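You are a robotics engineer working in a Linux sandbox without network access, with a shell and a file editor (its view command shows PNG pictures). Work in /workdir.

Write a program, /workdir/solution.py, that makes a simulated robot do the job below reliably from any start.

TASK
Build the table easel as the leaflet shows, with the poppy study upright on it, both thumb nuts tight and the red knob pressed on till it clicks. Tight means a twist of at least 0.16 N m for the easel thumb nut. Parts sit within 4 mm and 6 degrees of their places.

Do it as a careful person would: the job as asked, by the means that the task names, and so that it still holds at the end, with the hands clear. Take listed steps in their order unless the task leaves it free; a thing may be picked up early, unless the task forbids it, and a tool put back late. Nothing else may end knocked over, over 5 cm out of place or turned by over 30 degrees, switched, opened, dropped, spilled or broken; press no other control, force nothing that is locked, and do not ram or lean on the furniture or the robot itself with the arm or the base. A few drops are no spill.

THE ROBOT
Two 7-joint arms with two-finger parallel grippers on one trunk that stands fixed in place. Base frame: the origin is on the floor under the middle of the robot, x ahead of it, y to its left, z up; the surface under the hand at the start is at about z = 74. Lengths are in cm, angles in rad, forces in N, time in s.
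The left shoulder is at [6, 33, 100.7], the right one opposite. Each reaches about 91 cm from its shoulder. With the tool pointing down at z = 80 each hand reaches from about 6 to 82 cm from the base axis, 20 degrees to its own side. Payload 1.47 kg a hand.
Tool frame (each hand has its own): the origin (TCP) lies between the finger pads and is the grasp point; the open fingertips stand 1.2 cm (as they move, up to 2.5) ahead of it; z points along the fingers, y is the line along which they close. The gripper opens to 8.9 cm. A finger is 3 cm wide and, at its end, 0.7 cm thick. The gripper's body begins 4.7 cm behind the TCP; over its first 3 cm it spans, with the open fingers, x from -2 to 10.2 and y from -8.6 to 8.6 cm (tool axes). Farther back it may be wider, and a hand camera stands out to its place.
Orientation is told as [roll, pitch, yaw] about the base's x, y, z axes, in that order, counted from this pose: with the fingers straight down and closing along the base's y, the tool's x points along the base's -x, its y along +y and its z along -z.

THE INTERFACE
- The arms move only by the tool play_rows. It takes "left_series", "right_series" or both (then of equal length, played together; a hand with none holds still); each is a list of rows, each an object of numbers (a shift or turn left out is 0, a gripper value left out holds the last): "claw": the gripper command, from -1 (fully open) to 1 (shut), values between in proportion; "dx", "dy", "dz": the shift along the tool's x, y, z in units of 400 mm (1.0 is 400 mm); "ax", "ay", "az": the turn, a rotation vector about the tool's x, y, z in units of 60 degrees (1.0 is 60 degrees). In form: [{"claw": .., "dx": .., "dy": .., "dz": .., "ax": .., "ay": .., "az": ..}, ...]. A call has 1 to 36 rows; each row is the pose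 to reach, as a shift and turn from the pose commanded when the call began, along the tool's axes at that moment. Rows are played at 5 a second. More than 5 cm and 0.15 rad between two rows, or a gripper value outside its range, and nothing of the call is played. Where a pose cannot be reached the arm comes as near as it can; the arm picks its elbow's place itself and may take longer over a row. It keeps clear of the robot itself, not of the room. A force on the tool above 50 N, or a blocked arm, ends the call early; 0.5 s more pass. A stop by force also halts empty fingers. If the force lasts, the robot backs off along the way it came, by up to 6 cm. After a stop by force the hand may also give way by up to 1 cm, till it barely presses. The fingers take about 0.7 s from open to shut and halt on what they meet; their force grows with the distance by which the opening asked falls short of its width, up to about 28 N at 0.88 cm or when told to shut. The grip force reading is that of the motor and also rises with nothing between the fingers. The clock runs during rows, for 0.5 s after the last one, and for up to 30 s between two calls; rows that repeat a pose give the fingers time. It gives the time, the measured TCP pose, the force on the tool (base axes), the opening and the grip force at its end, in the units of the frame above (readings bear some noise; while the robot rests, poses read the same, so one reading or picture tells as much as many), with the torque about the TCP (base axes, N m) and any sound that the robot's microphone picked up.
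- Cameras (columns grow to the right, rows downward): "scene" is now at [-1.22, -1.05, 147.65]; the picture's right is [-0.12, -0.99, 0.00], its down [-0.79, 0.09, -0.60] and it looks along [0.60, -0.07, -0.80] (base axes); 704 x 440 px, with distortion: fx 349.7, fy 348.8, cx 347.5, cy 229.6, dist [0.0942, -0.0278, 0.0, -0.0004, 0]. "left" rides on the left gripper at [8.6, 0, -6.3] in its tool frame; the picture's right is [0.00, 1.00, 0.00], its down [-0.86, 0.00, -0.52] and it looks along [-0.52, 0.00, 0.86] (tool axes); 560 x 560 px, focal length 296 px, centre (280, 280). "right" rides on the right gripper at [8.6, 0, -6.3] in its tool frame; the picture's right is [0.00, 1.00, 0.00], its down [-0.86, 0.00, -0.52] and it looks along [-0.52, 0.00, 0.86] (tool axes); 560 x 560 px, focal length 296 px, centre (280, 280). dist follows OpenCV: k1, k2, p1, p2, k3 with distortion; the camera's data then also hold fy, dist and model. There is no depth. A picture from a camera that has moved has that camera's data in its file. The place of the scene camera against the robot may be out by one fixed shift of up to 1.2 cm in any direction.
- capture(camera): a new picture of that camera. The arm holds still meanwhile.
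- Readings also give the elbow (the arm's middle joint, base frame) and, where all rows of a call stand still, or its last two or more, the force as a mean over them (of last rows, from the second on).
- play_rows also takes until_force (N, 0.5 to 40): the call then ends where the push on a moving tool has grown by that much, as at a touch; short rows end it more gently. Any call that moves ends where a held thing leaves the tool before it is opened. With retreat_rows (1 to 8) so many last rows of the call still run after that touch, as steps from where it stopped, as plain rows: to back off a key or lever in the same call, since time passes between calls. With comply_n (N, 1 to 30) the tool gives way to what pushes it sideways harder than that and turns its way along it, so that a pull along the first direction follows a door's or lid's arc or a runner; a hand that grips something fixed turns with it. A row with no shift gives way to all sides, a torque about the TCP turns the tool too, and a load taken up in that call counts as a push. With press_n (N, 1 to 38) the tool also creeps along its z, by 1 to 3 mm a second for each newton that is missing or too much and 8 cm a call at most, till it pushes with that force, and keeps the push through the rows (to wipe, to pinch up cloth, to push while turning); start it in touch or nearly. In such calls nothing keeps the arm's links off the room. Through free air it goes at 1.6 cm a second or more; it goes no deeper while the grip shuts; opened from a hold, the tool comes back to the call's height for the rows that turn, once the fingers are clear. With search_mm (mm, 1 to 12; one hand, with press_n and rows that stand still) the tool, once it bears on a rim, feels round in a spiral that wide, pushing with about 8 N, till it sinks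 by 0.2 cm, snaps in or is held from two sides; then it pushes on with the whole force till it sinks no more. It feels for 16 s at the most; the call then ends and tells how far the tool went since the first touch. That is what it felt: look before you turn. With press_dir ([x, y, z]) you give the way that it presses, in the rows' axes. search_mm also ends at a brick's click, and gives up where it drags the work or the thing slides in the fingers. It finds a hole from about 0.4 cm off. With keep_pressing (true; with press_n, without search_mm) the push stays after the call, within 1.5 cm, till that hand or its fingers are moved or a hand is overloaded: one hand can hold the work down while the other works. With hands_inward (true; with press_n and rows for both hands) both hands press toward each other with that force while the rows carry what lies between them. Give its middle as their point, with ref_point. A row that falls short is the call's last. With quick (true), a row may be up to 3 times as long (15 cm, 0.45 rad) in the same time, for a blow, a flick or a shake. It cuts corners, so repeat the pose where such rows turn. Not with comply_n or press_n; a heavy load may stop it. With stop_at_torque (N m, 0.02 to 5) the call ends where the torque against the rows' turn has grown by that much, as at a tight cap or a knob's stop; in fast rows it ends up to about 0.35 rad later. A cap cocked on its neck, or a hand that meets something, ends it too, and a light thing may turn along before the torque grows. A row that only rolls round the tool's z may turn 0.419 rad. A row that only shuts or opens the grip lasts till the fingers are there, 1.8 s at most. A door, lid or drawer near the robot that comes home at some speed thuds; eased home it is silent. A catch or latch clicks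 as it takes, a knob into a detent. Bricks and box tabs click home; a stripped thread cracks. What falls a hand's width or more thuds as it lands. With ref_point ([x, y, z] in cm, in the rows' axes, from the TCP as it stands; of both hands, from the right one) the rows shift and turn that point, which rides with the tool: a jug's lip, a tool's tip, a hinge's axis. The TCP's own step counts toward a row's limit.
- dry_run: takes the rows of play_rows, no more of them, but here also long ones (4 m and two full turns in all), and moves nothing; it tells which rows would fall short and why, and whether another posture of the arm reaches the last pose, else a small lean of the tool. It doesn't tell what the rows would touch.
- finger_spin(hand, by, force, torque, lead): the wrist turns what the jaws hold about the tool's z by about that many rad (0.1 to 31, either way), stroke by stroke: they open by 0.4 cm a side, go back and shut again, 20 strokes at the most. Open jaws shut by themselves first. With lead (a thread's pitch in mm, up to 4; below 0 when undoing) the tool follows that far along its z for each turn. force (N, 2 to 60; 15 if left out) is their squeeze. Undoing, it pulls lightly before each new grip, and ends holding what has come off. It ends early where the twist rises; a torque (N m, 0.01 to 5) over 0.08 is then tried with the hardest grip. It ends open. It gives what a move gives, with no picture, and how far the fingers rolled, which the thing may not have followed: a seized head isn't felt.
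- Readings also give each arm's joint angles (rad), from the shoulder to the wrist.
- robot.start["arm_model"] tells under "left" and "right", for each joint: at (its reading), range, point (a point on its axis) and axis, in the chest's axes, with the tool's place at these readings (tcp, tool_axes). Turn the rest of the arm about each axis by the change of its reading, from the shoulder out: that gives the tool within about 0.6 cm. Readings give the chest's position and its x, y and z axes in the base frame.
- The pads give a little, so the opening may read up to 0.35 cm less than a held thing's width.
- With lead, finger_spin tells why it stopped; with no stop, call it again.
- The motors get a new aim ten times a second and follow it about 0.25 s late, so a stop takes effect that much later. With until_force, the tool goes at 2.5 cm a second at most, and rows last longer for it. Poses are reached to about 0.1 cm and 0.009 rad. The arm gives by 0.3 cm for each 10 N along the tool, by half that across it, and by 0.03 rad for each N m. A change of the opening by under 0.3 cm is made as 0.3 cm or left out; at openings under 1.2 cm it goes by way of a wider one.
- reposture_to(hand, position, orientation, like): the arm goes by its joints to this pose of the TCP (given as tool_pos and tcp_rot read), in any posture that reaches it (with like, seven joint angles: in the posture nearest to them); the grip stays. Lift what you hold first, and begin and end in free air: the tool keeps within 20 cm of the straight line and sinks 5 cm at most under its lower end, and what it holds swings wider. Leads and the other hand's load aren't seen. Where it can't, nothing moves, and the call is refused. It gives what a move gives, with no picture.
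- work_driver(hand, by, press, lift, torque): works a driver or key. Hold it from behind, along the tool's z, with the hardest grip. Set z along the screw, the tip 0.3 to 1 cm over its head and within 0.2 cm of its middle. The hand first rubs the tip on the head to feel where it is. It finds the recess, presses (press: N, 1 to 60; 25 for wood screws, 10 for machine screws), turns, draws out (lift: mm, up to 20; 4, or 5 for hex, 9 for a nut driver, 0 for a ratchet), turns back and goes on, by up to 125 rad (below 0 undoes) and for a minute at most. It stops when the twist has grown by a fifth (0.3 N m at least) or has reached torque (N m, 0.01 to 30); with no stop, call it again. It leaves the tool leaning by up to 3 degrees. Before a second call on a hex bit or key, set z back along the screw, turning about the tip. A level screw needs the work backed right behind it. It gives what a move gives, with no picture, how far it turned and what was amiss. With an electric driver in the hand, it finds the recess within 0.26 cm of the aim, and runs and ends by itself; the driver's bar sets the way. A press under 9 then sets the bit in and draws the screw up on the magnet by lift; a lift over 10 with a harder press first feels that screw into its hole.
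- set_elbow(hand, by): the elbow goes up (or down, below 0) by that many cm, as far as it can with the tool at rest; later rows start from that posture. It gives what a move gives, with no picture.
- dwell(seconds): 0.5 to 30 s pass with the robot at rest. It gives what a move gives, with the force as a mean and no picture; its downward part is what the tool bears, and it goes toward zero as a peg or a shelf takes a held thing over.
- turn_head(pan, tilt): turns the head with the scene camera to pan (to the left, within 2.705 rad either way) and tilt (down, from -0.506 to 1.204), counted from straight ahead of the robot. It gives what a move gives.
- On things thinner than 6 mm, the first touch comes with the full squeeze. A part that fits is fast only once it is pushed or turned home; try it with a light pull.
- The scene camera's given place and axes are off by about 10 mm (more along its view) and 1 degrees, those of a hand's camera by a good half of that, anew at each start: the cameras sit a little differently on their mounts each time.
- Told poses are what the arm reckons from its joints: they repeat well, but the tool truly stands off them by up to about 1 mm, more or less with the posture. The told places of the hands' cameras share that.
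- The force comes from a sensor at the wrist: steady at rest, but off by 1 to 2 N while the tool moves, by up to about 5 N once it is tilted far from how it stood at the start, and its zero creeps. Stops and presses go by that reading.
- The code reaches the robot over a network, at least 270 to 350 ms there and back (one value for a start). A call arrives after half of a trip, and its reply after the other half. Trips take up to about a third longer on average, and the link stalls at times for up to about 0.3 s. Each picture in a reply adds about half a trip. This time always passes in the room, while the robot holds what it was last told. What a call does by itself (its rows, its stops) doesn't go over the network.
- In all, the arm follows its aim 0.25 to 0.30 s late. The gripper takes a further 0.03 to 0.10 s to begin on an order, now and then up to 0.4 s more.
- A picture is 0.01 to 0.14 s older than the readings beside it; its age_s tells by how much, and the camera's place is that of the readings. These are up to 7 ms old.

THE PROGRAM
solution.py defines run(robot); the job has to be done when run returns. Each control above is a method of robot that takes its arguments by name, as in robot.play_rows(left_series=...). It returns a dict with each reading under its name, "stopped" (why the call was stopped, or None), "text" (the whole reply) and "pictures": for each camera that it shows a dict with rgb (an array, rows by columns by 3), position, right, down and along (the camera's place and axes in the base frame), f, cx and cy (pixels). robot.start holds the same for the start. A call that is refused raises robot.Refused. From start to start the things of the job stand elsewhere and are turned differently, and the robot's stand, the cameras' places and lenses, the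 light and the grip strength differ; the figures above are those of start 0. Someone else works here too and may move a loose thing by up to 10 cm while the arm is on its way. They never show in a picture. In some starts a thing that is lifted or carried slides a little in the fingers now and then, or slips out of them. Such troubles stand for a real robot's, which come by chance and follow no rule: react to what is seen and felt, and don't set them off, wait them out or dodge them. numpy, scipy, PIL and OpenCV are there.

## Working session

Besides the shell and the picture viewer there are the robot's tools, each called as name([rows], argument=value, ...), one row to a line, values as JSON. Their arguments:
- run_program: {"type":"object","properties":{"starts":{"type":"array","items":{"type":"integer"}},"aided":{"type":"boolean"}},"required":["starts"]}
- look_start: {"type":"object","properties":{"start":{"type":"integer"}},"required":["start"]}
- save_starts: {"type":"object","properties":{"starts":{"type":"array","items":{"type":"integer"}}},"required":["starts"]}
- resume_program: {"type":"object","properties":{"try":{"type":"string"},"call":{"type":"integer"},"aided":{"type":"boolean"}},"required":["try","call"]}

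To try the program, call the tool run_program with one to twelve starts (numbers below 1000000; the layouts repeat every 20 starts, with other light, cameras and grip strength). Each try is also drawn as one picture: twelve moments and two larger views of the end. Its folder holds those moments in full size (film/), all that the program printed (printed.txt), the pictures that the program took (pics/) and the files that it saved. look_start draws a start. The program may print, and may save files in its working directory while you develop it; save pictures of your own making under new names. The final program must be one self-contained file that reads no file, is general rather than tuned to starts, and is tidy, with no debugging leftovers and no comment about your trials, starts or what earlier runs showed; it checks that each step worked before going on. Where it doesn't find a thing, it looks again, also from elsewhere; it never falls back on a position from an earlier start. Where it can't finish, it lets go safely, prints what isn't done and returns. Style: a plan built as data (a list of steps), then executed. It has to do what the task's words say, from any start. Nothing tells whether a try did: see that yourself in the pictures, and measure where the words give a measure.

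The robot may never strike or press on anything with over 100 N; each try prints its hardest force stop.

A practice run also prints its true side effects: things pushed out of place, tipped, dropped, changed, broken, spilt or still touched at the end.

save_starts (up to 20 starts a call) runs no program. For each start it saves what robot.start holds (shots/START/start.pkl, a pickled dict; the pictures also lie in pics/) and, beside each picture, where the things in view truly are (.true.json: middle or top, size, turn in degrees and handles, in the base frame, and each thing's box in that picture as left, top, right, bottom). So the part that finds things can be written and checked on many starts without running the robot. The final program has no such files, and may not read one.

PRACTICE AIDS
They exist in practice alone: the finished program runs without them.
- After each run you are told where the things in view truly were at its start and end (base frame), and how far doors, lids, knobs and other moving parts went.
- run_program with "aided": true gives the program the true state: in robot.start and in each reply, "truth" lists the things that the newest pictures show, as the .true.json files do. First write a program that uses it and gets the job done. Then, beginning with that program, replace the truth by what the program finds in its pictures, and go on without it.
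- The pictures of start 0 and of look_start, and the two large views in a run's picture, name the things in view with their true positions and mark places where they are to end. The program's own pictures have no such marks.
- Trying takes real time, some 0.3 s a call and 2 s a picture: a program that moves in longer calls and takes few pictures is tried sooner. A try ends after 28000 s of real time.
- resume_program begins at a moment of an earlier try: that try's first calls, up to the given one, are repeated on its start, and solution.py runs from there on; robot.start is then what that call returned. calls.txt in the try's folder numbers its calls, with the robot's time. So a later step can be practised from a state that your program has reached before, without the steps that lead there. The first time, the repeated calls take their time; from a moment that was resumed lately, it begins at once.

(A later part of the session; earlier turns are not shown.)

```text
right 55.6 [ 0.13 -0.3  -0.06  2.29 -0.1   0.61  0.14] [ 0.133 -0.304 -0.059  2.293 -0.093  0.609  0.134] [-0.019 -0.01  -0.017  0.003  0.001  0.002] [-0.0007 -0.0439  0.0572 -0.0007  0.0025  0.0014]
right 58.2 [ 0.52 -0.09 -0.02  2.4  -0.64  0.43  1.03] [ 0.49  -0.091  0.012  2.393 -0.649  0.435  1.047] [-0.031 -0.06   0.081 -0.006 -0.     0.001] [-0.0147  0.0635 -0.066   0.0001  0.0039  0.0025]
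right 63.7 [ 0.29 -0.06  0.    2.08  0.    1.12 -2.45] [ 0.33  -0.065 -0.033  2.084 -0.005  1.122 -2.443] [ 0.018  0.043 -0.02   0.002 -0.001  0.   ] [ 0.0082  0.0047  0.0074 -0.0007 -0.0028  0.0011]
wall 162.50171399116516 63.7

start 8: the program ran to its end; ended at 65 s after 33 calls; force stops 0; side effects: none; picture: runs/006_start8/film.png
truly, at the start (base frame, cm): easel base middle [59.0, -10.2, 75.4], turned -83.0 degrees; easel upright middle [44.7, 27.3, 74.8], turned -90.0 degrees; easel brace middle [51.9, 6.7, 76.4], turned -126.0 degrees; shelf pin middle [41.8, -17.4, 76.0], turned -83.0 degrees; steel washer middle [42.7, -25.0, 75.6], turned -83.0 degrees; easel upright middle [52.8, 19.6, 74.8], turned -102.0 degrees; easel brace middle [62.1, 5.8, 76.4], turned -70.0 degrees; shelf pin middle [42.2, -21.2, 76.0], turned -83.0 degrees; steel washer middle [43.1, -28.7, 75.6], turned -83.0 degrees; easel ledge middle [38.9, 0.0, 75.1], turned 72.0 degrees; easel mast middle [50.0, 13.0, 74.5], turned -90.0 degrees; easel cross rail middle [34.1, -29.4, 74.6], turned -99.0 degrees; poppy study board middle [64.8, -40.1, 81.5], turned -111.0 degrees; top clamp middle [66.5, 25.0, 74.9], turned 84.0 degrees; small water pot middle [49.2, -45.3, 76.5], turned -28.0 degrees; brush beaker middle [50.8, -35.9, 77.1], turned 172.0 degrees
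truly, at the end (base frame, cm): easel base middle [59.0, -10.2, 75.4], turned -83.0 degrees; easel upright middle [44.7, 27.3, 74.8], turned -90.0 degrees; easel brace middle [51.9, 6.7, 76.4], turned -126.0 degrees; shelf pin middle [41.8, -17.4, 76.0], turned -83.0 degrees; steel washer middle [42.7, -25.0, 75.6], turned -83.0 degrees; easel upright middle [52.8, 19.6, 74.8], turned -102.0 degrees; easel brace middle [62.1, 5.8, 76.4], turned -70.0 degrees; shelf pin middle [42.2, -21.2, 76.0], turned -83.0 degrees; steel washer middle [43.1, -28.7, 75.6], turned -83.0 degrees; easel ledge middle [38.9, 0.0, 75.1], turned 72.0 degrees; easel mast middle [50.0, 13.0, 74.5], turned -90.0 degrees; easel cross rail middle [34.1, -29.4, 74.6], turned -99.0 degrees; poppy study board middle [64.8, -40.1, 81.5], turned -111.0 degrees; top clamp middle [66.5, 25.0, 74.9], turned 84.0 degrees; small water pot middle [49.2, -45.3, 76.5], turned -28.0 degrees; brush beaker middle [50.8, -35.9, 77.1], turned 172.0 degrees
 [1.6, 1.6, 19.7], 'yaw': -102.0, 'tilt': 90, 'foot_top_z': [74.0, 75.6]}, {'name': 'easel brace', 'centre': [62.1, 5.8, 76.4], 'size': [1.0, 4.0, 4.8], 'yaw': -70.0, 'tilt': 0, 'foot_top_z': [74.0, 78.8]}, {'name': 'shelf pin', 'centre': [42.2, -21.2, 76.0], 'size': [0.8, 5.2, 0.8], 'yaw': -83.0, 'tilt': 0, 'foot_top_z': [75.6, 76.4]}, {'name': 'steel washer', 'centre': [43.1, -28.7, 75.6], 'size': [2.0, 2.0, 0.3], 'yaw': -83.0, 'tilt': 0, 'foot_top_z': [75.5, 75.8]}, {'name': 'easel ledge', 'centre': [38.9, 0.0, 75.1], 'size': [20.0, 5.1, 2.2], 'yaw': 72.0, 'tilt': 0, 'foot_top_z': [74.0, 76.2]}, {'name': 'easel mast', 'centre': [50.0, 13.0, 74.5], 'size': [2.0, 1.0, 24.4], 'yaw': -90.0, 'tilt': 90, 'foot_top_z': [74.0, 75.0]}, {'name': 'easel cross rail',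 'centre': [34.1, -29.4, 74.6], 'size': [18.4, 2.4, 1.2], 'yaw': -99.0, 'tilt': 0, 'foot_top_z': [74.0, 75.2]}, {'name': 'poppy study board', 'centre': [64.8, -40.1, 81.5], 'size': [12.4, 0.5, 13.8], 'yaw': -111.0, 'tilt': 0, 'foot_top_z': [74.6, 88.4]}, {'name': 'top clamp', 'centre': [66.5, 25.0, 74.9], 'size': [5.2, 3.7, 1.8], 'yaw': 84.0, 'tilt': 0, 'foot_top_z': [74.0, 75.8]}, {'name': 'small water pot', 'centre': [49.2, -45.3, 76.5], 'size': [4.4, 4.4, 5.0], 'yaw': -28.0, 'tilt': 0, 'foot_top_z': [74.0, 79.0]}, {'name': 'brush beaker', 'centre': [50.8, -35.9, 77.1], 'size': [3.6, 3.6, 6.2], 'yaw': 172.0, 'tilt': 0, 'foot_top_z': [74.0, 80.2]}], 'pictures': {}}
right 45.7 [ 1.12 -0.51 -0.79  2.01 -0.25  1.74 -2.72] [ 1.075 -0.501 -0.763  2.012 -0.241  1.735 -2.737] [ 0.044 -0.02  -0.017 -0.002 -0.006 -0.   ] [-0.0217 -0.0062  0.0346 -0.0005  0.0018  0.0026]
right 52.6 [ 0.4  -0.23 -0.    1.96 -0.23  1.5   1.99] [ 0.414 -0.225 -0.016  1.96  -0.237  1.508  1.995] [ 0.017  0.04   0.007 -0.     0.003 -0.002] [-0.0457  0.0028  0.0469 -0.0014  0.0013  0.0008]
right 56.2 [ 0.13 -0.3  -0.06  2.29 -0.1   0.61  0.14] [ 0.157 -0.302 -0.082  2.288 -0.103  0.618  0.138] [-0.034  0.05   0.009  0.002 -0.005 -0.001] [-0.021  -0.0549  0.0185 -0.0014  0.0006  0.0016]
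right 58.8 [ 0.53 -0.1  -0.02  2.4  -0.65  0.44  1.05] [ 0.503 -0.094  0.009  2.396 -0.644  0.431  1.047] [-0.002 -0.08   0.052  0.002  0.001 -0.001] [-0.0594  0.0276  0.0027 -0.0001 -0.0014  0.0015]
right 64.2 [ 0.3  -0.07  0.    2.09  0.    1.12 -2.44] [ 3.720e-01 -7.200e-02 -6.800e-02  2.093e+00 -2.000e-03  1.121e+00
 -2.438e+00] [ 0.035 -0.018  0.01  -0.004  0.002 -0.002] [ 0.0085 -0.005   0.0301  0.0013  0.0003  0.0027]
wall 156.1723437309265 64.2

start 9: the program ran to its end; ended at 54 s after 21 calls; force stops 0; side effects: none; picture: runs/006_start9/film.png
truly, at the start (base frame, cm): easel base middle [70.8, -2.4, 75.4], turned -15.0 degrees; easel upright middle [63.8, 30.9, 74.8], turned -91.0 degrees; easel brace middle [63.7, 10.5, 76.4], turned -94.0 degrees; shelf pin middle [48.8, -16.4, 76.0], turned -90.0 degrees; steel washer middle [48.8, -24.0, 75.6], turned -90.0 degrees; easel upright middle [63.3, 24.4, 74.8], turned -95.0 degrees; easel brace middle [72.3, 10.6, 76.4], turned -95.0 degrees; shelf pin middle [48.8, -20.2, 76.0], turned -90.0 degrees; steel washer middle [48.8, -27.8, 75.6], turned -90.0 degrees; easel ledge middle [53.8, 0.5, 75.1], turned -90.0 degrees; easel mast middle [62.8, 14.6, 74.5], turned -88.0 degrees; easel cross rail middle [47.1, 2.4, 74.6], turned -85.0 degrees; poppy study board middle [66.0, -31.9, 81.5], turned -66.0 degrees; top clamp middle [88.8, 19.6, 74.9], turned -10.0 degrees; small water pot middle [56.4, -44.6, 76.5], turned -166.0 degrees; brush beaker middle [56.0, -36.4, 77.1], turned 39.0 degrees
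truly, at the end (base frame, cm): easel base middle [70.8, -2.4, 75.4], turned -15.0 degrees; easel upright middle [63.8, 30.9, 74.8], turned -91.0 degrees; easel brace middle [63.7, 10.5, 76.4], turned -94.0 degrees; shelf pin middle [48.8, -16.4, 76.0], turned -90.0 degrees; steel washer middle [48.8, -24.0, 75.6], turned -90.0 degrees; easel upright middle [63.3, 24.4, 74.8], turned -95.0 degrees; easel brace middle [72.3, 10.6, 76.4], turned -95.0 degrees; shelf pin middle [48.8, -20.2, 76.0], turned -90.0 degrees; steel washer middle [48.8, -27.8, 75.6], turned -90.0 degrees; easel ledge middle [53.8, 0.5, 75.1], turned -90.0 degrees; easel mast middle [62.8, 14.6, 74.5], turned -88.0 degrees; easel cross rail middle [47.1, 2.4, 74.6], turned -85.0 degrees; poppy study board middle [66.0, -31.9, 81.5], turned -66.0 degrees; top clamp middle [88.8, 19.6, 74.9], turned -10.0 degrees; small water pot middle [56.4, -44.6, 76.5], turned -166.0 degrees; brush beaker middle [56.0, -36.4, 77.1], turned 39.0 degrees
/workdir/runs/006_start9 True ['.link', 'solution.py', 'printed.txt', 'pics', 'log.pkl']
left 1.2 [ 0.59 -0.18 -0.12  1.89  0.09  1.65 -2.66] [ 0.508 -0.182 -0.042  1.894  0.108  1.649 -2.681] [-0.027  0.     0.017  0.006 -0.002  0.003] [ 0.006   0.1172 -0.092  -0.0028  0.0009  0.0006]
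left 8.4 [ 0.7   0.07 -0.    1.63 -0.19  1.6   2.28] [ 0.55   0.066  0.155  1.632 -0.197  1.607  2.288] [-0.017 -0.03   0.019  0.002 -0.002 -0.002] [ 0.135   0.0111 -0.0525  0.0002  0.0003  0.0008]
left 12.0 [ 0.42 -0.16  0.    2.14 -0.34  0.69  0.64] [ 0.433 -0.161 -0.007  2.135 -0.342  0.695  0.635] [ 0.019 -0.03   0.018  0.001 -0.001  0.001] [-0.0151 -0.1262 -0.0924 -0.0009 -0.0006 -0.0008]
left 15.1 [ 0.66  0.42 -0.05  1.73 -0.52  0.6   1.  ] [ 0.654  0.419 -0.042  1.726 -0.525  0.609  1.002] [ 0.038 -0.13  -0.053  0.003 -0.001 -0.005] [ 0.0477 -0.1437 -0.0624 -0.0011  0.0003  0.0016]
left 20.8 [ 0.25  0.42 -0.01  1.51  0.    1.21 -1.9 ] [ 0.197  0.422  0.056  1.511 -0.024  1.208 -1.881] [-0.001 -0.026  0.01   0.002 -0.    -0.004] [-0.1218  0.0645 -0.0625 -0.0012  0.0009  0.0016]
right 34.6 [ 1.11 -0.51 -0.79  2.01 -0.25  1.74 -2.72] [ 1.087 -0.496 -0.773  2.005 -0.241  1.742 -2.738] [ 0.022 -0.01  -0.012  0.     0.003 -0.002] [-0.0177 -0.0033  0.053  -0.0002  0.0012  0.0021]
right 41.5 [ 0.4  -0.23 -0.    1.96 -0.23  1.51  1.99] [ 0.408 -0.223 -0.012  1.958 -0.232  1.508  1.991] [-0.043 -0.03   0.002 -0.002  0.    -0.001] [ 0.0111  0.0386  0.0539 -0.001   0.0003 -0.0002]
right 45.3 [ 0.13 -0.3  -0.06  2.29 -0.1   0.61  0.14] [ 0.134 -0.305 -0.059  2.293 -0.094  0.609  0.134] [-0.001  0.02  -0.065  0.002  0.002  0.   ] [-0.0514 -0.0694  0.0544 -0.0013  0.      0.0004]
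right 48.0 [ 0.59  0.34 -0.05  1.86 -0.52  0.53  0.95] [ 0.593  0.337 -0.052  1.854 -0.518  0.539  0.946] [ 0.006 -0.04  -0.037 -0.004 -0.003  0.003] [-0.0556 -0.0539  0.0534  0.0013  0.0005  0.0004]
right 53.4 [ 0.38  0.4  -0.01  1.49  0.    1.25 -2.37] [ 0.332  0.398  0.045  1.489 -0.017  1.258 -2.363] [-0.    -0.025 -0.03   0.     0.004 -0.002] [ 0.0116  0.0079  0.0639  0.0014 -0.0001  0.0024]
wall 147.98655676841736 53.4

start 14: the program ran to its end; ended at 53 s after 21 calls; force stops 0; side effects: none; picture: runs/006_start14/film.png
truly, at the start (base frame, cm): easel base middle [70.8, -5.5, 75.4], turned 80.0 degrees; easel upright middle [56.7, 28.6, 74.8], turned -80.0 degrees; easel brace middle [63.4, 10.1, 76.4], turned -72.0 degrees; shelf pin middle [48.7, -13.8, 76.0], turned -108.0 degrees; steel washer middle [46.3, -21.1, 75.6], turned -108.0 degrees; easel upright middle [58.3, 23.6, 74.8], turned -90.0 degrees; easel brace middle [78.1, 11.2, 76.4], turned -89.0 degrees; shelf pin middle [47.5, -17.4, 76.0], turned -108.0 degrees; steel washer middle [45.2, -24.7, 75.6], turned -108.0 degrees; easel ledge middle [53.5, 4.2, 75.1], turned -97.0 degrees; easel mast middle [62.0, 18.8, 74.5], turned -84.0 degrees; easel cross rail middle [45.7, 4.3, 74.6], turned -91.0 degrees; poppy study board middle [60.9, -30.5, 81.5], turned -107.0 degrees; top clamp middle [68.1, 38.0, 74.9], turned 177.0 degrees; small water pot middle [51.7, -44.0, 76.5], turned -168.0 degrees; brush beaker middle [78.0, -32.2, 77.1], turned 12.0 degrees
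truly, at the end (base frame, cm): easel base middle [70.8, -5.5, 75.4], turned 80.0 degrees; easel upright middle [56.7, 28.6, 74.8], turned -80.0 degrees; easel brace middle [63.4, 10.1, 76.4], turned -72.0 degrees; shelf pin middle [48.7, -13.8, 76.0], turned -108.0 degrees; steel washer middle [46.3, -21.1, 75.6], turned -108.0 degrees; easel upright middle [58.3, 23.6, 74.8], turned -90.0 degrees; easel brace middle [78.1, 11.2, 76.4], turned -89.0 degrees; shelf pin middle [47.5, -17.4, 76.0], turned -108.0 degrees; steel washer middle [45.2, -24.7, 75.6], turned -108.0 degrees; easel ledge middle [53.5, 4.2, 75.1], turned -97.0 degrees; easel mast middle [62.0, 18.8, 74.5], turned -84.0 degrees; easel cross rail middle [45.7, 4.3, 74.6], turned -91.0 degrees; poppy study board middle [60.9, -30.5, 81.5], turned -107.0 degrees; top clamp middle [68.1, 38.0, 74.9], turned 177.0 degrees; small water pot middle [51.7, -44.0, 76.5], turned -168.0 degrees; brush beaker middle [78.0, -32.2, 77.1], turned 12.0 degrees
/workdir/runs/006_start14 True ['.link', 'solution.py', 'printed.txt', 'pics', 'log.pkl']
left 1.4 [ 0.58 -0.18 -0.11  1.89  0.1   1.65 -2.67] [ 0.564 -0.178 -0.089  1.888  0.096  1.655 -2.665] [ 0.003  0.04  -0.017 -0.001  0.    -0.004] [-0.0471  0.1009 -0.109   0.0003 -0.0017  0.0031]
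left 8.5 [ 0.7   0.07 -0.    1.63 -0.19  1.6   2.28] [ 0.52   0.065  0.188  1.634 -0.202  1.607  2.29 ] [ 0.039 -0.02   0.002 -0.002  0.    -0.002] [ 0.1092  0.0331 -0.0442  0.0002  0.0004  0.    ]
left 11.9 [ 0.42 -0.16  0.    2.14 -0.34  0.69  0.64] [ 0.403 -0.161  0.023  2.136 -0.337  0.693  0.635] [ 0.002  0.02   0.007 -0.    -0.001  0.   ] [ 1.173e-01 -9.260e-02 -6.180e-02  1.000e-04  1.400e-03 -1.100e-03]
left 14.3 [ 0.71  0.48 -0.05  1.63 -0.51  0.65  1.02] [ 0.695  0.485 -0.035  1.625 -0.518  0.66   1.019] [ 0.031 -0.    -0.022 -0.001 -0.003  0.001] [ 0.0161 -0.0527 -0.0021 -0.0014  0.0018  0.0006]
left 19.0 [ 0.3   0.45 -0.01  1.46  0.    1.22 -1.85] [ 0.274  0.454  0.023  1.466 -0.01   1.222 -1.841] [-0.009 -0.021  0.05   0.     0.    -0.002] [-0.0496 -0.0007 -0.1001  0.0011  0.0011  0.0004]
right 32.7 [ 1.11 -0.51 -0.79  2.01 -0.25  1.74 -2.72] [ 1.086 -0.497 -0.773  2.007 -0.239  1.74  -2.735] [-0.007 -0.05  -0.02  -0.003  0.001  0.003] [-0.0264  0.0511  0.0148  0.0009  0.001   0.0007]
right 39.5 [ 0.4  -0.23 -0.    1.96 -0.23  1.51  1.99] [ 0.401 -0.227 -0.007  1.963 -0.232  1.501  1.99 ] [-0.017 -0.03   0.019  0.005 -0.002 -0.003] [-0.0253 -0.0073  0.0101 -0.001   0.0003 -0.    ]
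right 43.2 [ 0.13 -0.3  -0.06  2.29 -0.1   0.61  0.14] [ 0.127 -0.302 -0.052  2.29  -0.099  0.616  0.143] [-0.019  0.04  -0.017 -0.006 -0.003  0.003] [ 0.0121 -0.0073  0.0416  0.0035  0.0017 -0.0052]
right 46.4 [ 0.55  0.29 -0.06  1.93 -0.51  0.49  0.9 ] [ 0.534  0.288 -0.047  1.929 -0.51   0.492  0.895] [ 0.069  0.14   0.071  0.    -0.003  0.003] [-0.0214 -0.0436  0.0314 -0.0008  0.0013  0.0001]
right 52.5 [ 0.33  0.36 -0.01  1.55  0.    1.24 -2.42] [ 3.280e-01  3.580e-01 -9.000e-03  1.545e+00  2.000e-03  1.239e+00
 -2.419e+00] [ 0.006  0.016 -0.06   0.002  0.     0.003] [ 0.0049 -0.0055  0.0209 -0.0001  0.0001  0.0003]
wall 144.6501100063324 52.5

start 16: the program ran to its end; ended at 55 s after 21 calls; force stops 0; side effects: none; picture: runs/006_start16/film.png
truly, at the start (base frame, cm): easel base middle [69.8, -8.1, 75.4], turned 91.0 degrees; easel upright middle [54.6, 25.2, 74.8], turned -106.0 degrees; easel brace middle [57.0, -0.9, 76.4], turned -91.0 degrees; shelf pin middle [48.1, -29.8, 76.0], turned -97.0 degrees; steel washer middle [47.2, -37.3, 75.6], turned -97.0 degrees; easel upright middle [46.9, 18.2, 74.8], turned -86.0 degrees; easel brace middle [66.7, 6.6, 76.4], turned -109.0 degrees; shelf pin middle [47.7, -33.6, 76.0], turned -97.0 degrees; steel washer middle [46.8, -41.1, 75.6], turned -97.0 degrees; easel ledge middle [48.3, -2.5, 75.1], turned -77.0 degrees; easel mast middle [50.8, 13.8, 74.5], turned -89.0 degrees; easel cross rail middle [38.4, 0.2, 74.6], turned -88.0 degrees; poppy study board middle [64.3, -29.0, 81.5], turned -87.0 degrees; top clamp middle [81.3, 17.1, 74.9], turned -154.0 degrees; small water pot middle [72.3, -26.2, 76.5], turned 4.0 degrees; brush beaker middle [57.1, -17.4, 77.1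], turned -35.0 degrees
truly, at the end (base frame, cm): easel base middle [69.8, -8.1, 75.4], turned 91.0 degrees; easel upright middle [54.6, 25.2, 74.8], turned -106.0 degrees; easel brace middle [57.0, -0.9, 76.4], turned -91.0 degrees; shelf pin middle [48.1, -29.8, 76.0], turned -97.0 degrees; steel washer middle [47.2, -37.3, 75.6], turned -97.0 degrees; easel upright middle [46.9, 18.2, 74.8], turned -86.0 degrees; easel brace middle [66.7, 6.6, 76.4], turned -109.0 degrees; shelf pin middle [47.7, -33.6, 76.0], turned -97.0 degrees; steel washer middle [46.8, -41.1, 75.6], turned -97.0 degrees; easel ledge middle [48.3, -2.5, 75.1], turned -77.0 degrees; easel mast middle [50.8, 13.8, 74.5], turned -89.0 degrees; easel cross rail middle [38.4, 0.2, 74.6], turned -88.0 degrees; poppy study board middle [64.3, -29.0, 81.5], turned -87.0 degrees; top clamp middle [81.3, 17.1, 74.9], turned -154.0 degrees; small water pot middle [72.3, -26.2, 76.5], turned 4.0 degrees; brush beaker middle [57.1, -17.4, 77.1], turned -35.0 degrees
/workdir/runs/006_start16 True ['.link', 'solution.py', 'printed.txt', 'pics', 'log.pkl']
left 1.4 [ 0.58 -0.18 -0.11  1.89  0.1   1.65 -2.66] [ 0.567 -0.187 -0.091  1.897  0.096  1.646 -2.667] [ 0.039  0.01   0.044  0.002 -0.007  0.002] [ 0.062   0.01   -0.0461 -0.0011  0.003  -0.0023]
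left 8.6 [ 0.7   0.07 -0.    1.63 -0.19  1.61  2.28] [ 0.522  0.065  0.187  1.634 -0.202  1.606  2.292] [-0.031 -0.04  -0.047 -0.003  0.    -0.004] [ 0.0346 -0.0602 -0.0717  0.0007 -0.0008  0.0008]
left 12.0 [ 0.42 -0.16  0.    2.14 -0.34  0.69  0.64] [ 0.403 -0.166  0.021  2.142 -0.344  0.686  0.637] [-0.006 -0.05  -0.056  0.001  0.006  0.003] [-0.0473  0.0361 -0.0454  0.0003 -0.0008 -0.0013]
left 15.1 [ 0.76  0.52 -0.05  1.57 -0.52  0.69  1.06] [ 0.749  0.513 -0.045  1.578 -0.524  0.693  1.061] [-0.007 -0.09   0.002  0.002 -0.    -0.   ] [-0.0509  0.0047 -0.0871 -0.0016  0.0017 -0.0007]
left 20.6 [ 0.34  0.45 -0.01  1.47  0.    1.22 -1.81] [ 0.302  0.445  0.049  1.477 -0.026  1.216 -1.787] [ 0.002 -0.04   0.02   0.002 -0.004 -0.002] [ 0.0542  0.0876 -0.0681  0.0008  0.0008 -0.0002]
right 34.3 [ 1.12 -0.51 -0.79  2.01 -0.25  1.74 -2.72] [ 1.082 -0.497 -0.766  2.011 -0.244  1.737 -2.731] [-0.017  0.     0.019  0.004 -0.002  0.003] [ 0.0095  0.0267  0.0141 -0.0005 -0.0003  0.0005]
right 41.2 [ 0.4  -0.22 -0.    1.96 -0.23  1.51  1.99] [ 0.403 -0.229 -0.009  1.963 -0.232  1.503  1.993] [ 0.     0.02  -0.049  0.003 -0.002 -0.   ] [-0.0035  0.0152  0.0183  0.0008  0.0007 -0.0009]
right 44.9 [ 0.13 -0.3  -0.06  2.29 -0.1   0.61  0.14] [ 0.148 -0.304 -0.072  2.293 -0.106  0.611  0.145] [-0.013  0.01  -0.025 -0.001  0.001  0.001] [-0.0025  0.0174 -0.0106  0.0001  0.0008  0.0006]
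right 48.0 [ 0.5   0.22 -0.05  2.02 -0.52  0.45  0.88] [ 0.492  0.223 -0.038  2.021 -0.532  0.457  0.888] [ 0.049  0.    -0.07  -0.004  0.002  0.001] [-0.0274  0.0072  0.0244  0.0007  0.0005 -0.0011]
right 54.2 [ 0.29  0.3  -0.01  1.63  0.    1.21 -2.46] [ 2.810e-01  2.980e-01  2.000e-03  1.628e+00 -3.000e-03  1.218e+00
 -2.457e+00] [-0.005  0.042 -0.04   0.005  0.002 -0.   ] [ 0.0195  0.0098  0.0385  0.0001 -0.001  -0.0013]
wall 143.57676076889038 54.2
```

```bash
cd /workdir && ls -la --time-style=full-iso runs/006_start{0,9,16}/log.pkl | cut -c30-; grep -h '^\[' runs/006_start{1,3,5}/printed.txt | cut -c1-170 | head -30; python3 - <<'E'
import pickle
def log(d):
    f=open(d+'/log.pkl','rb'); o=[]
    while 1:
        try: o.append(pickle.load(f))
        except EOFError: return o
L=log('runs/006_start1')
for n,name,k,o in L:
    if name=='dry_run': print({a:b for a,b in o.items() if a!='truth'})
print(L[2][3]['pictures'], list(L[2][3]))
print(L[1][3]['text'][:300])
E
```

```text
7 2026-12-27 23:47:00.268736400 +0000 runs/006_start0/log.pkl
1 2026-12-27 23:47:03.488736536 +0000 runs/006_start16/log.pkl
2 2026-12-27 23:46:23.120734833 +0000 runs/006_start9/log.pkl
[0.1, 0, 0] [ 0.092 -0.023  0.01   0.     0.     0.   ] [-0.019 -0.05   0.04  -0.002  0.004 -0.005] [-0.3  0.  -0.2] 23.7
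[0.05, 0, 0] [-0.014 -0.003 -0.     0.     0.     0.   ] [-0.083 -0.053  0.04  -0.002  0.004 -0.005] [-0.2  0.2  0. ] 24.8
[0.03, 0, 0] [0.153 0.092 0.011 0.    0.    0.   ] [ 0.041  0.039  0.05  -0.002  0.004 -0.005] [-0.2  0.1 -0.1] 25.9
[-0.03, 0, 0] [-0.019 -0.012 -0.     0.     0.     0.   ] [ 0.052  0.027  0.05  -0.002  0.004 -0.005] [-0.2  0.2  0. ] 27.0
[-0.05, 0, 0] [-0.111  0.011 -0.01   0.     0.     0.   ] [-0.009  0.039  0.04  -0.002  0.004 -0.005] [-0.1  0.   0. ] 28.1
[0, 0.05, 0] [0.014 0.003 0.    0.    0.    0.   ] [ 0.004 -0.008  0.04  -0.002  0.004 -0.005] [0.1 0.  0.1] 29.2
[0, -0.05, 0] [0. 0. 0. 0. 0. 0.] [ 0.004  0.042  0.04  -0.002  0.004 -0.005] [-0.1  0.  -0.1] 30.3
[0, 0, 0.6] [ 0.018 -0.026  0.57  -0.002  0.    -0.   ] [ 0.024  0.018  0.01  -0.004  0.004 -0.005] [-0.2  0.2  0. ] 31.4
[0, 0, -0.6] [-0.004  0.03  -0.61   0.002 -0.     0.   ] [ 0.018  0.045  0.    -0.002  0.004 -0.005] [-0.3  0.1 -0.1] 32.5
[0, 0, 0] [-0.002 -0.022  0.02  -0.002  0.    -0.   ] [ 0.016  0.023  0.02  -0.004  0.004 -0.005] [-0.3  0.2 -0.2] 33.6
[0.1, 0, 0] [ 0.104 -0.078  0.02   0.     0.     0.   ] [-0.019 -0.05  -0.01   0.     0.003 -0.003] [-0.1  0.1 -0.2] 25.9
[0.05, 0, 0] [ 0.075 -0.012 -0.01   0.     0.     0.   ] [ 0.006 -0.062 -0.02   0.     0.003 -0.003] [ 0.  -0.3 -0.2] 27.0
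[0.03, 0, 0] [-0.014 -0.003 -0.     0.     0.     0.   ] [-0.038 -0.065 -0.02   0.     0.003 -0.003] [ 0.1 -0.3  0. ] 28.1
[-0.03, 0, 0] [0. 0. 0. 0. 0. 0.] [-0.008 -0.065 -0.02   0.     0.003 -0.003] [0.1 0.  0.2] 29.3
[-0.05, 0, 0] [0. 0. 0. 0. 0. 0.] [ 0.042 -0.065 -0.02   0.     0.003 -0.003] [0.  0.1 0.1] 30.4
[0, 0.05, 0] [-0.039  0.143 -0.04   0.     0.     0.   ] [ 0.004  0.028 -0.06   0.     0.003 -0.003] [ 0.   0.3 -0.2] 31.6
[0, -0.05, 0] [-0.056 -0.107  0.05   0.     0.     0.   ] [-0.053 -0.028 -0.01   0.     0.003 -0.003] [ 0.2 -0.1  0. ] 32.7
[0, 0, 0.6] [ 0.054  0.107  0.62  -0.002 -0.    -0.   ] [ 0.004  0.078  0.01  -0.002  0.003 -0.003] [ 0.  -0.1  0. ] 33.8
[0, 0, -0.6] [ 0.006 -0.049 -0.64   0.002  0.     0.   ] [ 0.007  0.028 -0.03   0.     0.003 -0.003] [ 0.   0.  -0.2] 34.9
[0, 0, 0] [0.005 0.008 0.04  0.    0.    0.   ] [ 0.013  0.037  0.01   0.     0.003 -0.003] [-0.2 -0.4  0.2] 36.1
[0.1, 0, 0] [ 0.152  0.033 -0.001  0.     0.     0.   ] [ 0.033  0.012  0.02   0.002 -0.004  0.   ] [-0.1  0.   0.3] 23.4
[0.05, 0, 0] [-0.014 -0.003  0.     0.     0.     0.   ] [-0.031  0.009  0.02   0.002 -0.004  0.   ] [-0.2  0.   0.1] 24.5
[0.03, 0, 0] [ 0.103 -0.043  0.01  -0.002  0.     0.   ] [ 0.042 -0.033  0.03  -0.    -0.004  0.   ] [-0.3  0.2  0.1] 25.6
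[-0.03, 0, 0] [-0.12   0.053 -0.01   0.002 -0.    -0.   ] [-0.048  0.02   0.02   0.002 -0.004  0.   ] [ 0.1  0.2 -0.1] 26.6
[-0.05, 0, 0] [0. 0. 0. 0. 0. 0.] [ 0.002  0.02   0.02   0.002 -0.004  0.   ] [-0.1  0.4 -0.1] 27.6
[0, 0.05, 0] [0. 0. 0. 0. 0. 0.] [ 0.002 -0.03   0.02   0.002 -0.004  0.   ] [0.  0.2 0.1] 28.7
[0, -0.05, 0] [0. 0. 0. 0. 0. 0.] [ 0.002  0.02   0.02   0.002 -0.004  0.   ] [-0.1 -0.2  0. ] 29.8
[0, 0, 0.6] [ 0.039 -0.034  0.6   -0.002  0.002 -0.   ] [ 0.039 -0.015  0.02  -0.    -0.002  0.   ] [0.1 0.2 0.1] 30.8
[0, 0, -0.6] [ 0.003  0.044 -0.65   0.002 -0.002  0.   ] [ 0.044  0.029 -0.03   0.002 -0.004  0.   ] [0.  0.1 0. ] 31.9
[0, 0, 0] [-0.003  0.014  0.05  -0.002  0.     0.   ] [ 0.041  0.043  0.02  -0.    -0.004  0.   ] [ 0.3 -0.1  0.2] 33.0
{'stopped': None, 'text': 'left hand would fall short: row 3 (row 3: the arm is stretched; short by 25.8 cm and 0.0 rad; no clear posture reaches the last pose from here)', 'left hand would fall short': 'row 3 (row 3: the arm is stretched; short by 25.8 cm and 0.0 rad; no clear posture reaches the last pose from here)', 'pictures': {}}
{'left': {'position': array([ 30.97,  13.8 , 116.03]), 'right': array([-2.7e-03,  1.0e+00, -1.0e-04]), 'down': array([0.9561, 0.0026, 0.2931]), 'along': array([ 2.931e-01,  7.000e-04, -9.561e-01]), 'f': 296.3, 'cx': 280.0, 'cy': 280.0, 'age_s': 0.041}} ['stopped', 'text', 'taken', 'truth', 'pictures']
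time_s: 2.2
left_tool_pos: [37.76, 13.93, 107.77]
left_tcp_rot: [0.0, 0.245, 0.002]
left_contact_force: [0.4, -0.3, 0.2]
left_torque: [0.03, 0.04, 0.0]
left_opening: 8.89
left_gripper_force: 0.0
left_joint angles: [0.56, -0.183, -0.086, 1.892, 0.098, 1.648, -2.663]
left_elbow: [6.09, 33.51, 130.5]
r
```

```bash
cd /workdir && cat > x2.py <<'E'
def run(robot):
    robot = Logged(robot)
    tr = robot.start["truth"]; tr = tr if isinstance(tr, list) else tr["things"]
    bx, by, _ = [t for t in tr if t["name"] == "easel base"][0]["centre"]
    A = Arm(robot, "left"); side = "left"
    if bx < 55:
        T = pose((35, 40, 106), DOWN); i, q = A.linkage.solve(T[None]); A.swing(T, q[A.linkage.strain(q)[0].argmin()])
        A = Arm(robot, "right")
    T = pose((bx + 2, by, 98), DOWN) @ turn(Z, PI / 2 if A.side == "left" else -PI / 2)
    i, q = A.linkage.solve(T[None]); A.swing(T, q[A.linkage.strain(q)[0].argmin()])
    A.move(A.aim @ shift(z=12)); A.move(A.aim); A.capture()
    for d in [[0.025,0,0]]*7 + [[-0.025,0,0]]*4 + [[0,0.025,0]]*7 + [[0,-0.025,0]]*4 + [[0,0,0.1]]*8 + [[0,0,0]]*2:
        A.move(A.aim @ shift(*d)); A.capture()
E
python3 -c "
from dev import *
open('solution.py','w').write(source('abcde')+open('logger.py').read()+open('x2.py').read())"
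cat >> dev.py <<'E'
def log(d):
    f=open(d+'/log.pkl','rb'); o=[]
    while 1:
        try: o.append(pickle.load(f))
        except (EOFError,pickle.UnpicklingError): return o
def picture(d,entry):
    n,name,k,o=entry; side=k['camera']; p=dict(o['pictures'][side]); p['rgb']=cv2.imread(f'{d}/pics/{n:03d}_{side}.png')[:,:,::-1].copy(); return p
E
```

```text
(no output)
```

run_program(starts=[7,5], aided=true)

```text
start 7: the program crashed; ended at 0 s after 0 calls; force stops 0; side effects: none; picture: runs/007_start7/film.png
truly, at the start (base frame, cm): easel base middle [59.3, -10.6, 75.4], turned -97.0 degrees; easel upright middle [54.2, 28.1, 74.8], turned -63.0 degrees; easel brace middle [54.4, 4.3, 76.4], turned -103.0 degrees; shelf pin middle [45.0, -18.2, 76.0], turned -94.0 degrees; steel washer middle [44.5, -25.7, 75.6], turned -94.0 degrees; easel upright middle [43.5, 17.6, 74.8], turned -94.0 degrees; easel brace middle [69.7, 8.3, 76.4], turned -106.0 degrees; shelf pin middle [44.7, -21.9, 76.0], turned -94.0 degrees; steel washer middle [44.2, -29.5, 75.6], turned -94.0 degrees; easel ledge middle [42.0, -1.2, 75.1], turned -85.0 degrees; easel mast middle [51.6, 12.1, 74.5], turned -93.0 degrees; easel cross rail middle [34.1, -3.0, 74.6], turned -87.0 degrees; poppy study board middle [62.2, -36.7, 81.5], turned -98.0 degrees; top clamp middle [83.8, 4.7, 74.9], turned -104.0 degrees; small water pot middle [46.6, -36.9, 76.5], turned -31.0 degrees; brush beaker middle [44.7, -46.3, 77.1], turned -44.0 degrees
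truly, at the end (base frame, cm): easel base middle [59.3, -10.6, 75.4], turned -97.0 degrees; easel upright middle [54.2, 28.1, 74.8], turned -63.0 degrees; easel brace middle [54.4, 4.3, 76.4], turned -103.0 degrees; shelf pin middle [45.0, -18.2, 76.0], turned -94.0 degrees; steel washer middle [44.5, -25.7, 75.6], turned -94.0 degrees; easel upright middle [43.5, 17.6, 74.8], turned -94.0 degrees; easel brace middle [69.7, 8.3, 76.4], turned -106.0 degrees; shelf pin middle [44.7, -21.9, 76.0], turned -94.0 degrees; steel washer middle [44.2, -29.5, 75.6], turned -94.0 degrees; easel ledge middle [42.0, -1.2, 75.1], turned -85.0 degrees; easel mast middle [51.6, 12.1, 74.5], turned -93.0 degrees; easel cross rail middle [34.1, -3.0, 74.6], turned -87.0 degrees; poppy study board middle [62.2, -36.7, 81.5], turned -98.0 degrees; top clamp middle [83.8, 4.7, 74.9], turned -104.0 degrees; small water pot middle [46.6, -36.9, 76.5], turned -31.0 degrees; brush beaker middle [44.7, -46.3, 77.1], turned -44.0 degrees
Traceback (most recent call last):
  File "solution.py", line 711, in run
    i, q = A.linkage.solve(T[None]); A.swing(T, q[A.linkage.strain(q)[0].argmin()])
                                                  ~~~~~~~~~~~~~~~~~~~~~~~~~~~~~^^
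ValueError: attempt to get argmin of an empty sequence

start 5: the program ran to its end; ended at 65 s after 69 calls; force stops 0; side effects: none; picture: runs/007_start5/film.png
truly, at the start (base frame, cm): easel base middle [51.8, -8.9, 75.4], turned -65.0 degrees; easel upright middle [41.7, 33.2, 74.8], turned -77.0 degrees; easel brace middle [42.3, 8.8, 76.4], turned -92.0 degrees; shelf pin middle [29.9, -15.1, 76.0], turned -86.0 degrees; steel washer middle [30.4, -22.7, 75.6], turned -86.0 degrees; easel upright middle [34.0, 25.6, 74.8], turned -104.0 degrees; easel brace middle [59.5, 8.3, 76.4], turned -115.0 degrees; shelf pin middle [30.2, -18.9, 76.0], turned -86.0 degrees; steel washer middle [30.7, -26.5, 75.6], turned -86.0 degrees; easel ledge middle [34.5, 5.3, 75.1], turned -92.0 degrees; easel mast middle [39.0, 19.4, 74.5], turned -91.0 degrees; easel cross rail middle [25.9, 2.4, 74.6], turned -84.0 degrees; poppy study board middle [48.1, -33.4, 81.5], turned -122.0 degrees; top clamp middle [59.6, 31.0, 74.9], turned -50.0 degrees; small water pot middle [27.4, -38.2, 76.5], turned -22.0 degrees; brush beaker middle [21.0, -22.0, 77.1], turned -47.0 degrees
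truly, at the end (base frame, cm): easel base middle [51.8, -8.9, 75.4], turned -65.0 degrees; easel upright middle [41.7, 33.2, 74.8], turned -77.0 degrees; easel brace middle [42.3, 8.8, 76.4], turned -92.0 degrees; shelf pin middle [29.9, -15.1, 76.0], turned -86.0 degrees; steel washer middle [30.4, -22.7, 75.6], turned -86.0 degrees; easel upright middle [34.0, 25.6, 74.8], turned -104.0 degrees; easel brace middle [59.5, 8.3, 76.4], turned -115.0 degrees; shelf pin middle [30.2, -18.9, 76.0], turned -86.0 degrees; steel washer middle [30.7, -26.5, 75.6], turned -86.0 degrees; easel ledge middle [34.5, 5.3, 75.1], turned -92.0 degrees; easel mast middle [39.0, 19.4, 74.5], turned -91.0 degrees; easel cross rail middle [25.9, 2.4, 74.6], turned -84.0 degrees; poppy study board middle [48.1, -33.4, 81.5], turned -122.0 degrees; top clamp middle [59.6, 31.0, 74.9], turned -50.0 degrees; small water pot middle [27.4, -38.2, 76.5], turned -22.0 degrees; brush beaker middle [21.0, -22.0, 77.1], turned -47.0 degrees
```

```bash
cd /workdir && cat > t7.py <<'E'
from dev import *
exec(source('abcde'))
from t4 import base_shape
d='runs/007_start5'; L=log(d); side='right'
B=base_shape(); rows=[]; cal=Guess(cm=.5,rad=.01); base=Guess(shift(51.8,-8.9,74)@turn(Z,np.radians(-65)),.05,.002)
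first=True; Lk=Linkage(L[0][3],side)
cmd=np.array([[0,0,0]]+[[0.025,0,0]]*7 + [[-0.025,0,0]]*4 + [[0,0.025,0]]*7 + [[0,-0.025,0]]*4 + [[0,0,0.1]]*8 + [[0,0,0]]*2).cumsum(0); k=0
for e in L:
    if e[1]=='play_rows':
        o=e[3]; T=pose(o[side+'_tool_pos'],Rotation.from_euler('xyz',o[side+'_tcp_rot']).as_matrix()@DOWN); q=np.array(o[side+'_joint angles'])
    if e[1]=='capture':
        p=picture(d,e); C=pose(p['position'],Rotation.from_matrix(np.column_stack([p[k] for k in('right','down','along')])).as_matrix())
        if first:
            C0=C; T0=T; q0=q
            s=Sighting(View(p,[C,cal],None),B,[base],hand_boxes(8.9)[:-3].grown(.12).at(T)); fit([s],[cal],[(cal,[s])]); cal.doubt(.1,.003); fit([s],[cal]); first=False; print(len(s),support([s]))
        g=Guess(cm=.1,rad=.004); Tc=C@inv(CAMERA)
        s=Sighting(View(p,[Tc,g,CAMERA,cal],None),B,[base],hand_boxes(8.9)[:-3].grown(.12).at(T)); fit([s],[g],reaches=(2.5,1.8,1.8))
        pt=(0,0,8); f=lambda A,A0: (moved(inv(A0)@A,pt)-pt)
        print(cmd[k],'tool',f(T,T0).round(2),'cam',f(Tc,C0@inv(CAMERA)).round(2),'seen',f(Tc@g.T,C0@inv(CAMERA)).round(2),((q-q0)*1000).round().astype(int)); k+=1
E
python3 t7.py
```

```text
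[ WARN:0@0.427] global loadsave.cpp:275 findDecoder imread_('runs/007_start5/pics/005_right.png'): can't open/read file: check file path/integrity
Traceback (most recent call last):
  File "/workdir/t7.py", line 12, in <module>
    p=picture(d,e); C=pose(p['position'],Rotation.from_matrix(np.column_stack([p[k] for k in('right','down','along')])).as_matrix())
  File "/workdir/dev.py", line 40, in picture
    n,name,k,o=entry; side=k['camera']; p=dict(o['pictures'][side]); p['rgb']=cv2.imread(f'{d}/pics/{n:03d}_{side}.png')[:,:,::-1].copy(); return p
                                                                              ~~~~~~~~~~~~~~~~~~~~~~~~~~~~~~~~~~~~~~~~~~^^^^^^^^^^
TypeError: 'NoneType' object is not subscriptable
```

```bash
cd /workdir && ls runs/007_start5/pics | head -12 | tr '\n' ' '; sed -n 1,9p runs/007_start5/calls.txt; python3 -c "
from dev import *
L=log('runs/007_start5'); print([(e[0],e[1]) for e in L[:9]], L[5][3]['taken'])"
```

```text
000_left.json 000_left.png 000_right.json 000_right.png 000_scene.json 000_scene.png 007_right.json 007_right.png 009_right.json 009_right.png 011_right.json 011_right.png 1 6.4 s reposture_to
2 10.0 s reposture_to
3 11.8 s play_rows
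4 13.6 s play_rows
5 13.9 s capture
6 15.2 s play_rows
7 15.5 s capture
8 16.7 s play_rows
9 17.0 s capture
[(0, 'start'), (1, 'reposture_to'), (2, 'reposture_to'), (3, 'play_rows'), (4, 'play_rows'), (5, 'capture'), (6, 'play_rows'), (7, 'capture'), (8, 'play_rows')] 
```

```bash
cd /workdir && python3 - <<'E'
s=open('dev.py').read()
s=s[:s.index('def log(d)')]+'''def log(d):
    f=open(d+'/log.pkl','rb'); o=[]
    while 1:
        try: o.append(pickle.load(f))
        except (EOFError,pickle.UnpicklingError): break
    files=sorted((g for g in glob.glob(d+'/pics/*.png') if int(os.path.basename(g).split('_')[0])>0),key=lambda g:int(os.path.basename(g).split('_')[0]))
    caps=[e for e in o if e[1]=='capture' and isinstance(e[3],dict)]
    for e,g in zip(caps,files): e[3]['file']=g
    return o
def picture(d,entry):
    n,name,k,o=entry; side=k['camera']; assert side in o['file']; p=dict(o['pictures'][side]); p['rgb']=cv2.imread(o['file'])[:,:,::-1].copy(); return p
'''
open('dev.py','w').write(s)
E
python3 t7.py
```

```text
440 0.990909090909091
[0. 0. 0.] tool [0. 0. 0.] cam [-0.  0.  0.] seen [-0. -0. -0.] [0 0 0 0 0 0 0]
[0.025 0.    0.   ] tool [ 0.01 -0.    0.  ] cam [0.01 0.01 0.  ] seen [ 0.01  0.   -0.  ] [0 0 0 0 0 0 0]
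[0.05 0.   0.  ] tool [ 0.01 -0.    0.  ] cam [0.01 0.01 0.  ] seen [ 0.01  0.   -0.  ] [0 0 0 0 0 0 0]
[0.075 0.    0.   ] tool [ 0.11 -0.11  0.01] cam [ 0.1  -0.11 -0.01] seen [ 0.11 -0.1   0.  ] [-2  0  0 -2  0  0 -2]
[0.1 0.  0. ] tool [ 0.1  -0.1   0.01] cam [ 0.1  -0.11 -0.01] seen [ 0.11 -0.1  -0.  ] [-2  0  0 -2  0  0 -2]
[0.125 0.    0.   ] tool [ 0.1  -0.1   0.01] cam [ 0.1  -0.11 -0.01] seen [ 0.11 -0.1  -0.  ] [-2  0  0 -2  0  0 -2]
[0.15 0.   0.  ] tool [ 0.22 -0.11  0.01] cam [ 0.22 -0.08 -0.01] seen [ 0.22 -0.09 -0.01] [-4 -2 -2  0  0 -2 -6]
[0.175 0.    0.   ] tool [ 0.21 -0.11  0.  ] cam [ 0.21 -0.08 -0.  ] seen [ 0.21 -0.09 -0.  ] [-4 -2 -2  0  0 -2 -4]
[0.15 0.   0.  ] tool [ 0.21 -0.11  0.  ] cam [ 0.21 -0.08 -0.  ] seen [ 0.21 -0.09 -0.  ] [-4 -2 -2  0  0 -2 -4]
[0.125 0.    0.   ] tool [ 0.21 -0.11  0.  ] cam [ 0.21 -0.08 -0.  ] seen [ 0.21 -0.09 -0.  ] [-4 -2 -2  0  0 -2 -4]
[0.1 0.  0. ] tool [ 0.09 -0.1   0.  ] cam [ 0.1  -0.09  0.  ] seen [ 0.11 -0.1   0.  ] [-2  0  0 -2  0  0 -2]
[0.075 0.    0.   ] tool [ 0.1 -0.1  0. ] cam [ 0.1  -0.09  0.  ] seen [ 0.11 -0.1  -0.  ] [-2  0  0 -2  0  0 -2]
[0.075 0.025 0.   ] tool [0.1  0.02 0.  ] cam [ 0.08  0.02 -0.01] seen [ 0.1   0.01 -0.01] [-2 -2  0  1  0 -2 -2]
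[0.075 0.05  0.   ] tool [0.1  0.01 0.  ] cam [ 0.08  0.02 -0.  ] seen [ 0.1  0.  -0. ] [-2 -2  0  1  0 -2 -2]
[0.075 0.075 0.   ] tool [0.1  0.01 0.  ] cam [ 0.09  0.02 -0.  ] seen [ 0.11  0.   -0.  ] [-2 -2  0  1  0 -2 -2]
[0.075 0.1   0.   ] tool [0.1  0.01 0.  ] cam [ 0.08  0.02 -0.  ] seen [ 0.1  0.  -0. ] [-2 -2  0  1  0 -2 -2]
[0.075 0.125 0.   ] tool [0.1  0.01 0.  ] cam [ 0.08  0.02 -0.01] seen [ 0.1   0.   -0.01] [-2 -2  0  1  0 -2 -2]
[0.075 0.15  0.   ] tool [0.09 0.08 0.02] cam [ 0.09  0.1  -0.01] seen [ 0.1   0.11 -0.01] [-2 -5  0  5  0 -4  0]
[0.075 0.175 0.   ] tool [0.09 0.07 0.02] cam [ 0.09  0.1  -0.  ] seen [ 0.1  0.1 -0. ] [-2 -5  0  5  0 -2  0]
[0.075 0.15  0.   ] tool [0.09 0.08 0.02] cam [ 0.09  0.1  -0.  ] seen [ 0.1  0.1 -0. ] [-2 -5  0  5  0 -2  0]
[0.075 0.125 0.   ] tool [0.09 0.08 0.02] cam [ 0.09  0.1  -0.  ] seen [ 0.1  0.1 -0. ] [-2 -5  0  5  0 -2  0]
[0.075 0.1   0.   ] tool [ 0.11 -0.   -0.01] cam [ 0.1  -0.01  0.02] seen [ 0.11 -0.   -0.  ] [-2 -2  0  1  0 -2 -2]
[0.075 0.075 0.   ] tool [ 0.11 -0.   -0.01] cam [0.1  0.   0.01] seen [ 0.11  0.   -0.01] [-2 -2  0  1  0 -2 -2]
[0.075 0.075 0.1  ] tool [ 0.11 -0.    0.14] cam [0.09 0.02 0.11] seen [0.11 0.01 0.1 ] [-2  0  0  3  0 -4 -2]
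[0.075 0.075 0.2  ] tool [ 0.08 -0.03  0.21] cam [0.11 0.02 0.21] seen [0.11 0.01 0.2 ] [-2  2  0  3  0 -7 -2]
[0.075 0.075 0.3  ] tool [0.12 0.01 0.31] cam [0.1  0.01 0.31] seen [0.11 0.01 0.3 ] [-2  3  0  5  0 -9 -2]
[0.075 0.075 0.4  ] tool [ 0.1  -0.02  0.42] cam [0.09 0.01 0.42] seen [0.11 0.01 0.4 ] [ -2   3   0   5   0 -11  -2]
[0.075 0.075 0.5  ] tool [ 0.11 -0.    0.51] cam [0.1  0.02 0.49] seen [0.11 0.01 0.5 ] [ -2   5   0   7   0 -14  -2]
[0.075 0.075 0.6  ] tool [ 0.12 -0.    0.61] cam [0.11 0.01 0.6 ] seen [0.11 0.01 0.6 ] [ -2   7   0   7   0 -16  -2]
[0.075 0.075 0.7  ] tool [ 0.11 -0.01  0.72] cam [ 0.1  -0.01  0.71] seen [0.11 0.01 0.7 ] [ -2   9   0   8   0 -19  -2]
[0.075 0.075 0.8  ] tool [ 0.1  -0.01  0.82] cam [0.09 0.01 0.82] seen [0.12 0.01 0.8 ] [ -2  10  -2   8   0 -21  -2]
[0.075 0.075 0.8  ] tool [ 0.1  -0.01  0.81] cam [ 0.09 -0.01  0.81] seen [0.11 0.   0.79] [ -2  10  -2   8   0 -21  -2]
[0.075 0.075 0.8  ] tool [ 0.1  -0.01  0.81] cam [ 0.09 -0.01  0.81] seen [ 0.11 -0.    0.79] [ -2  10  -2   8   0 -21  -2]
```

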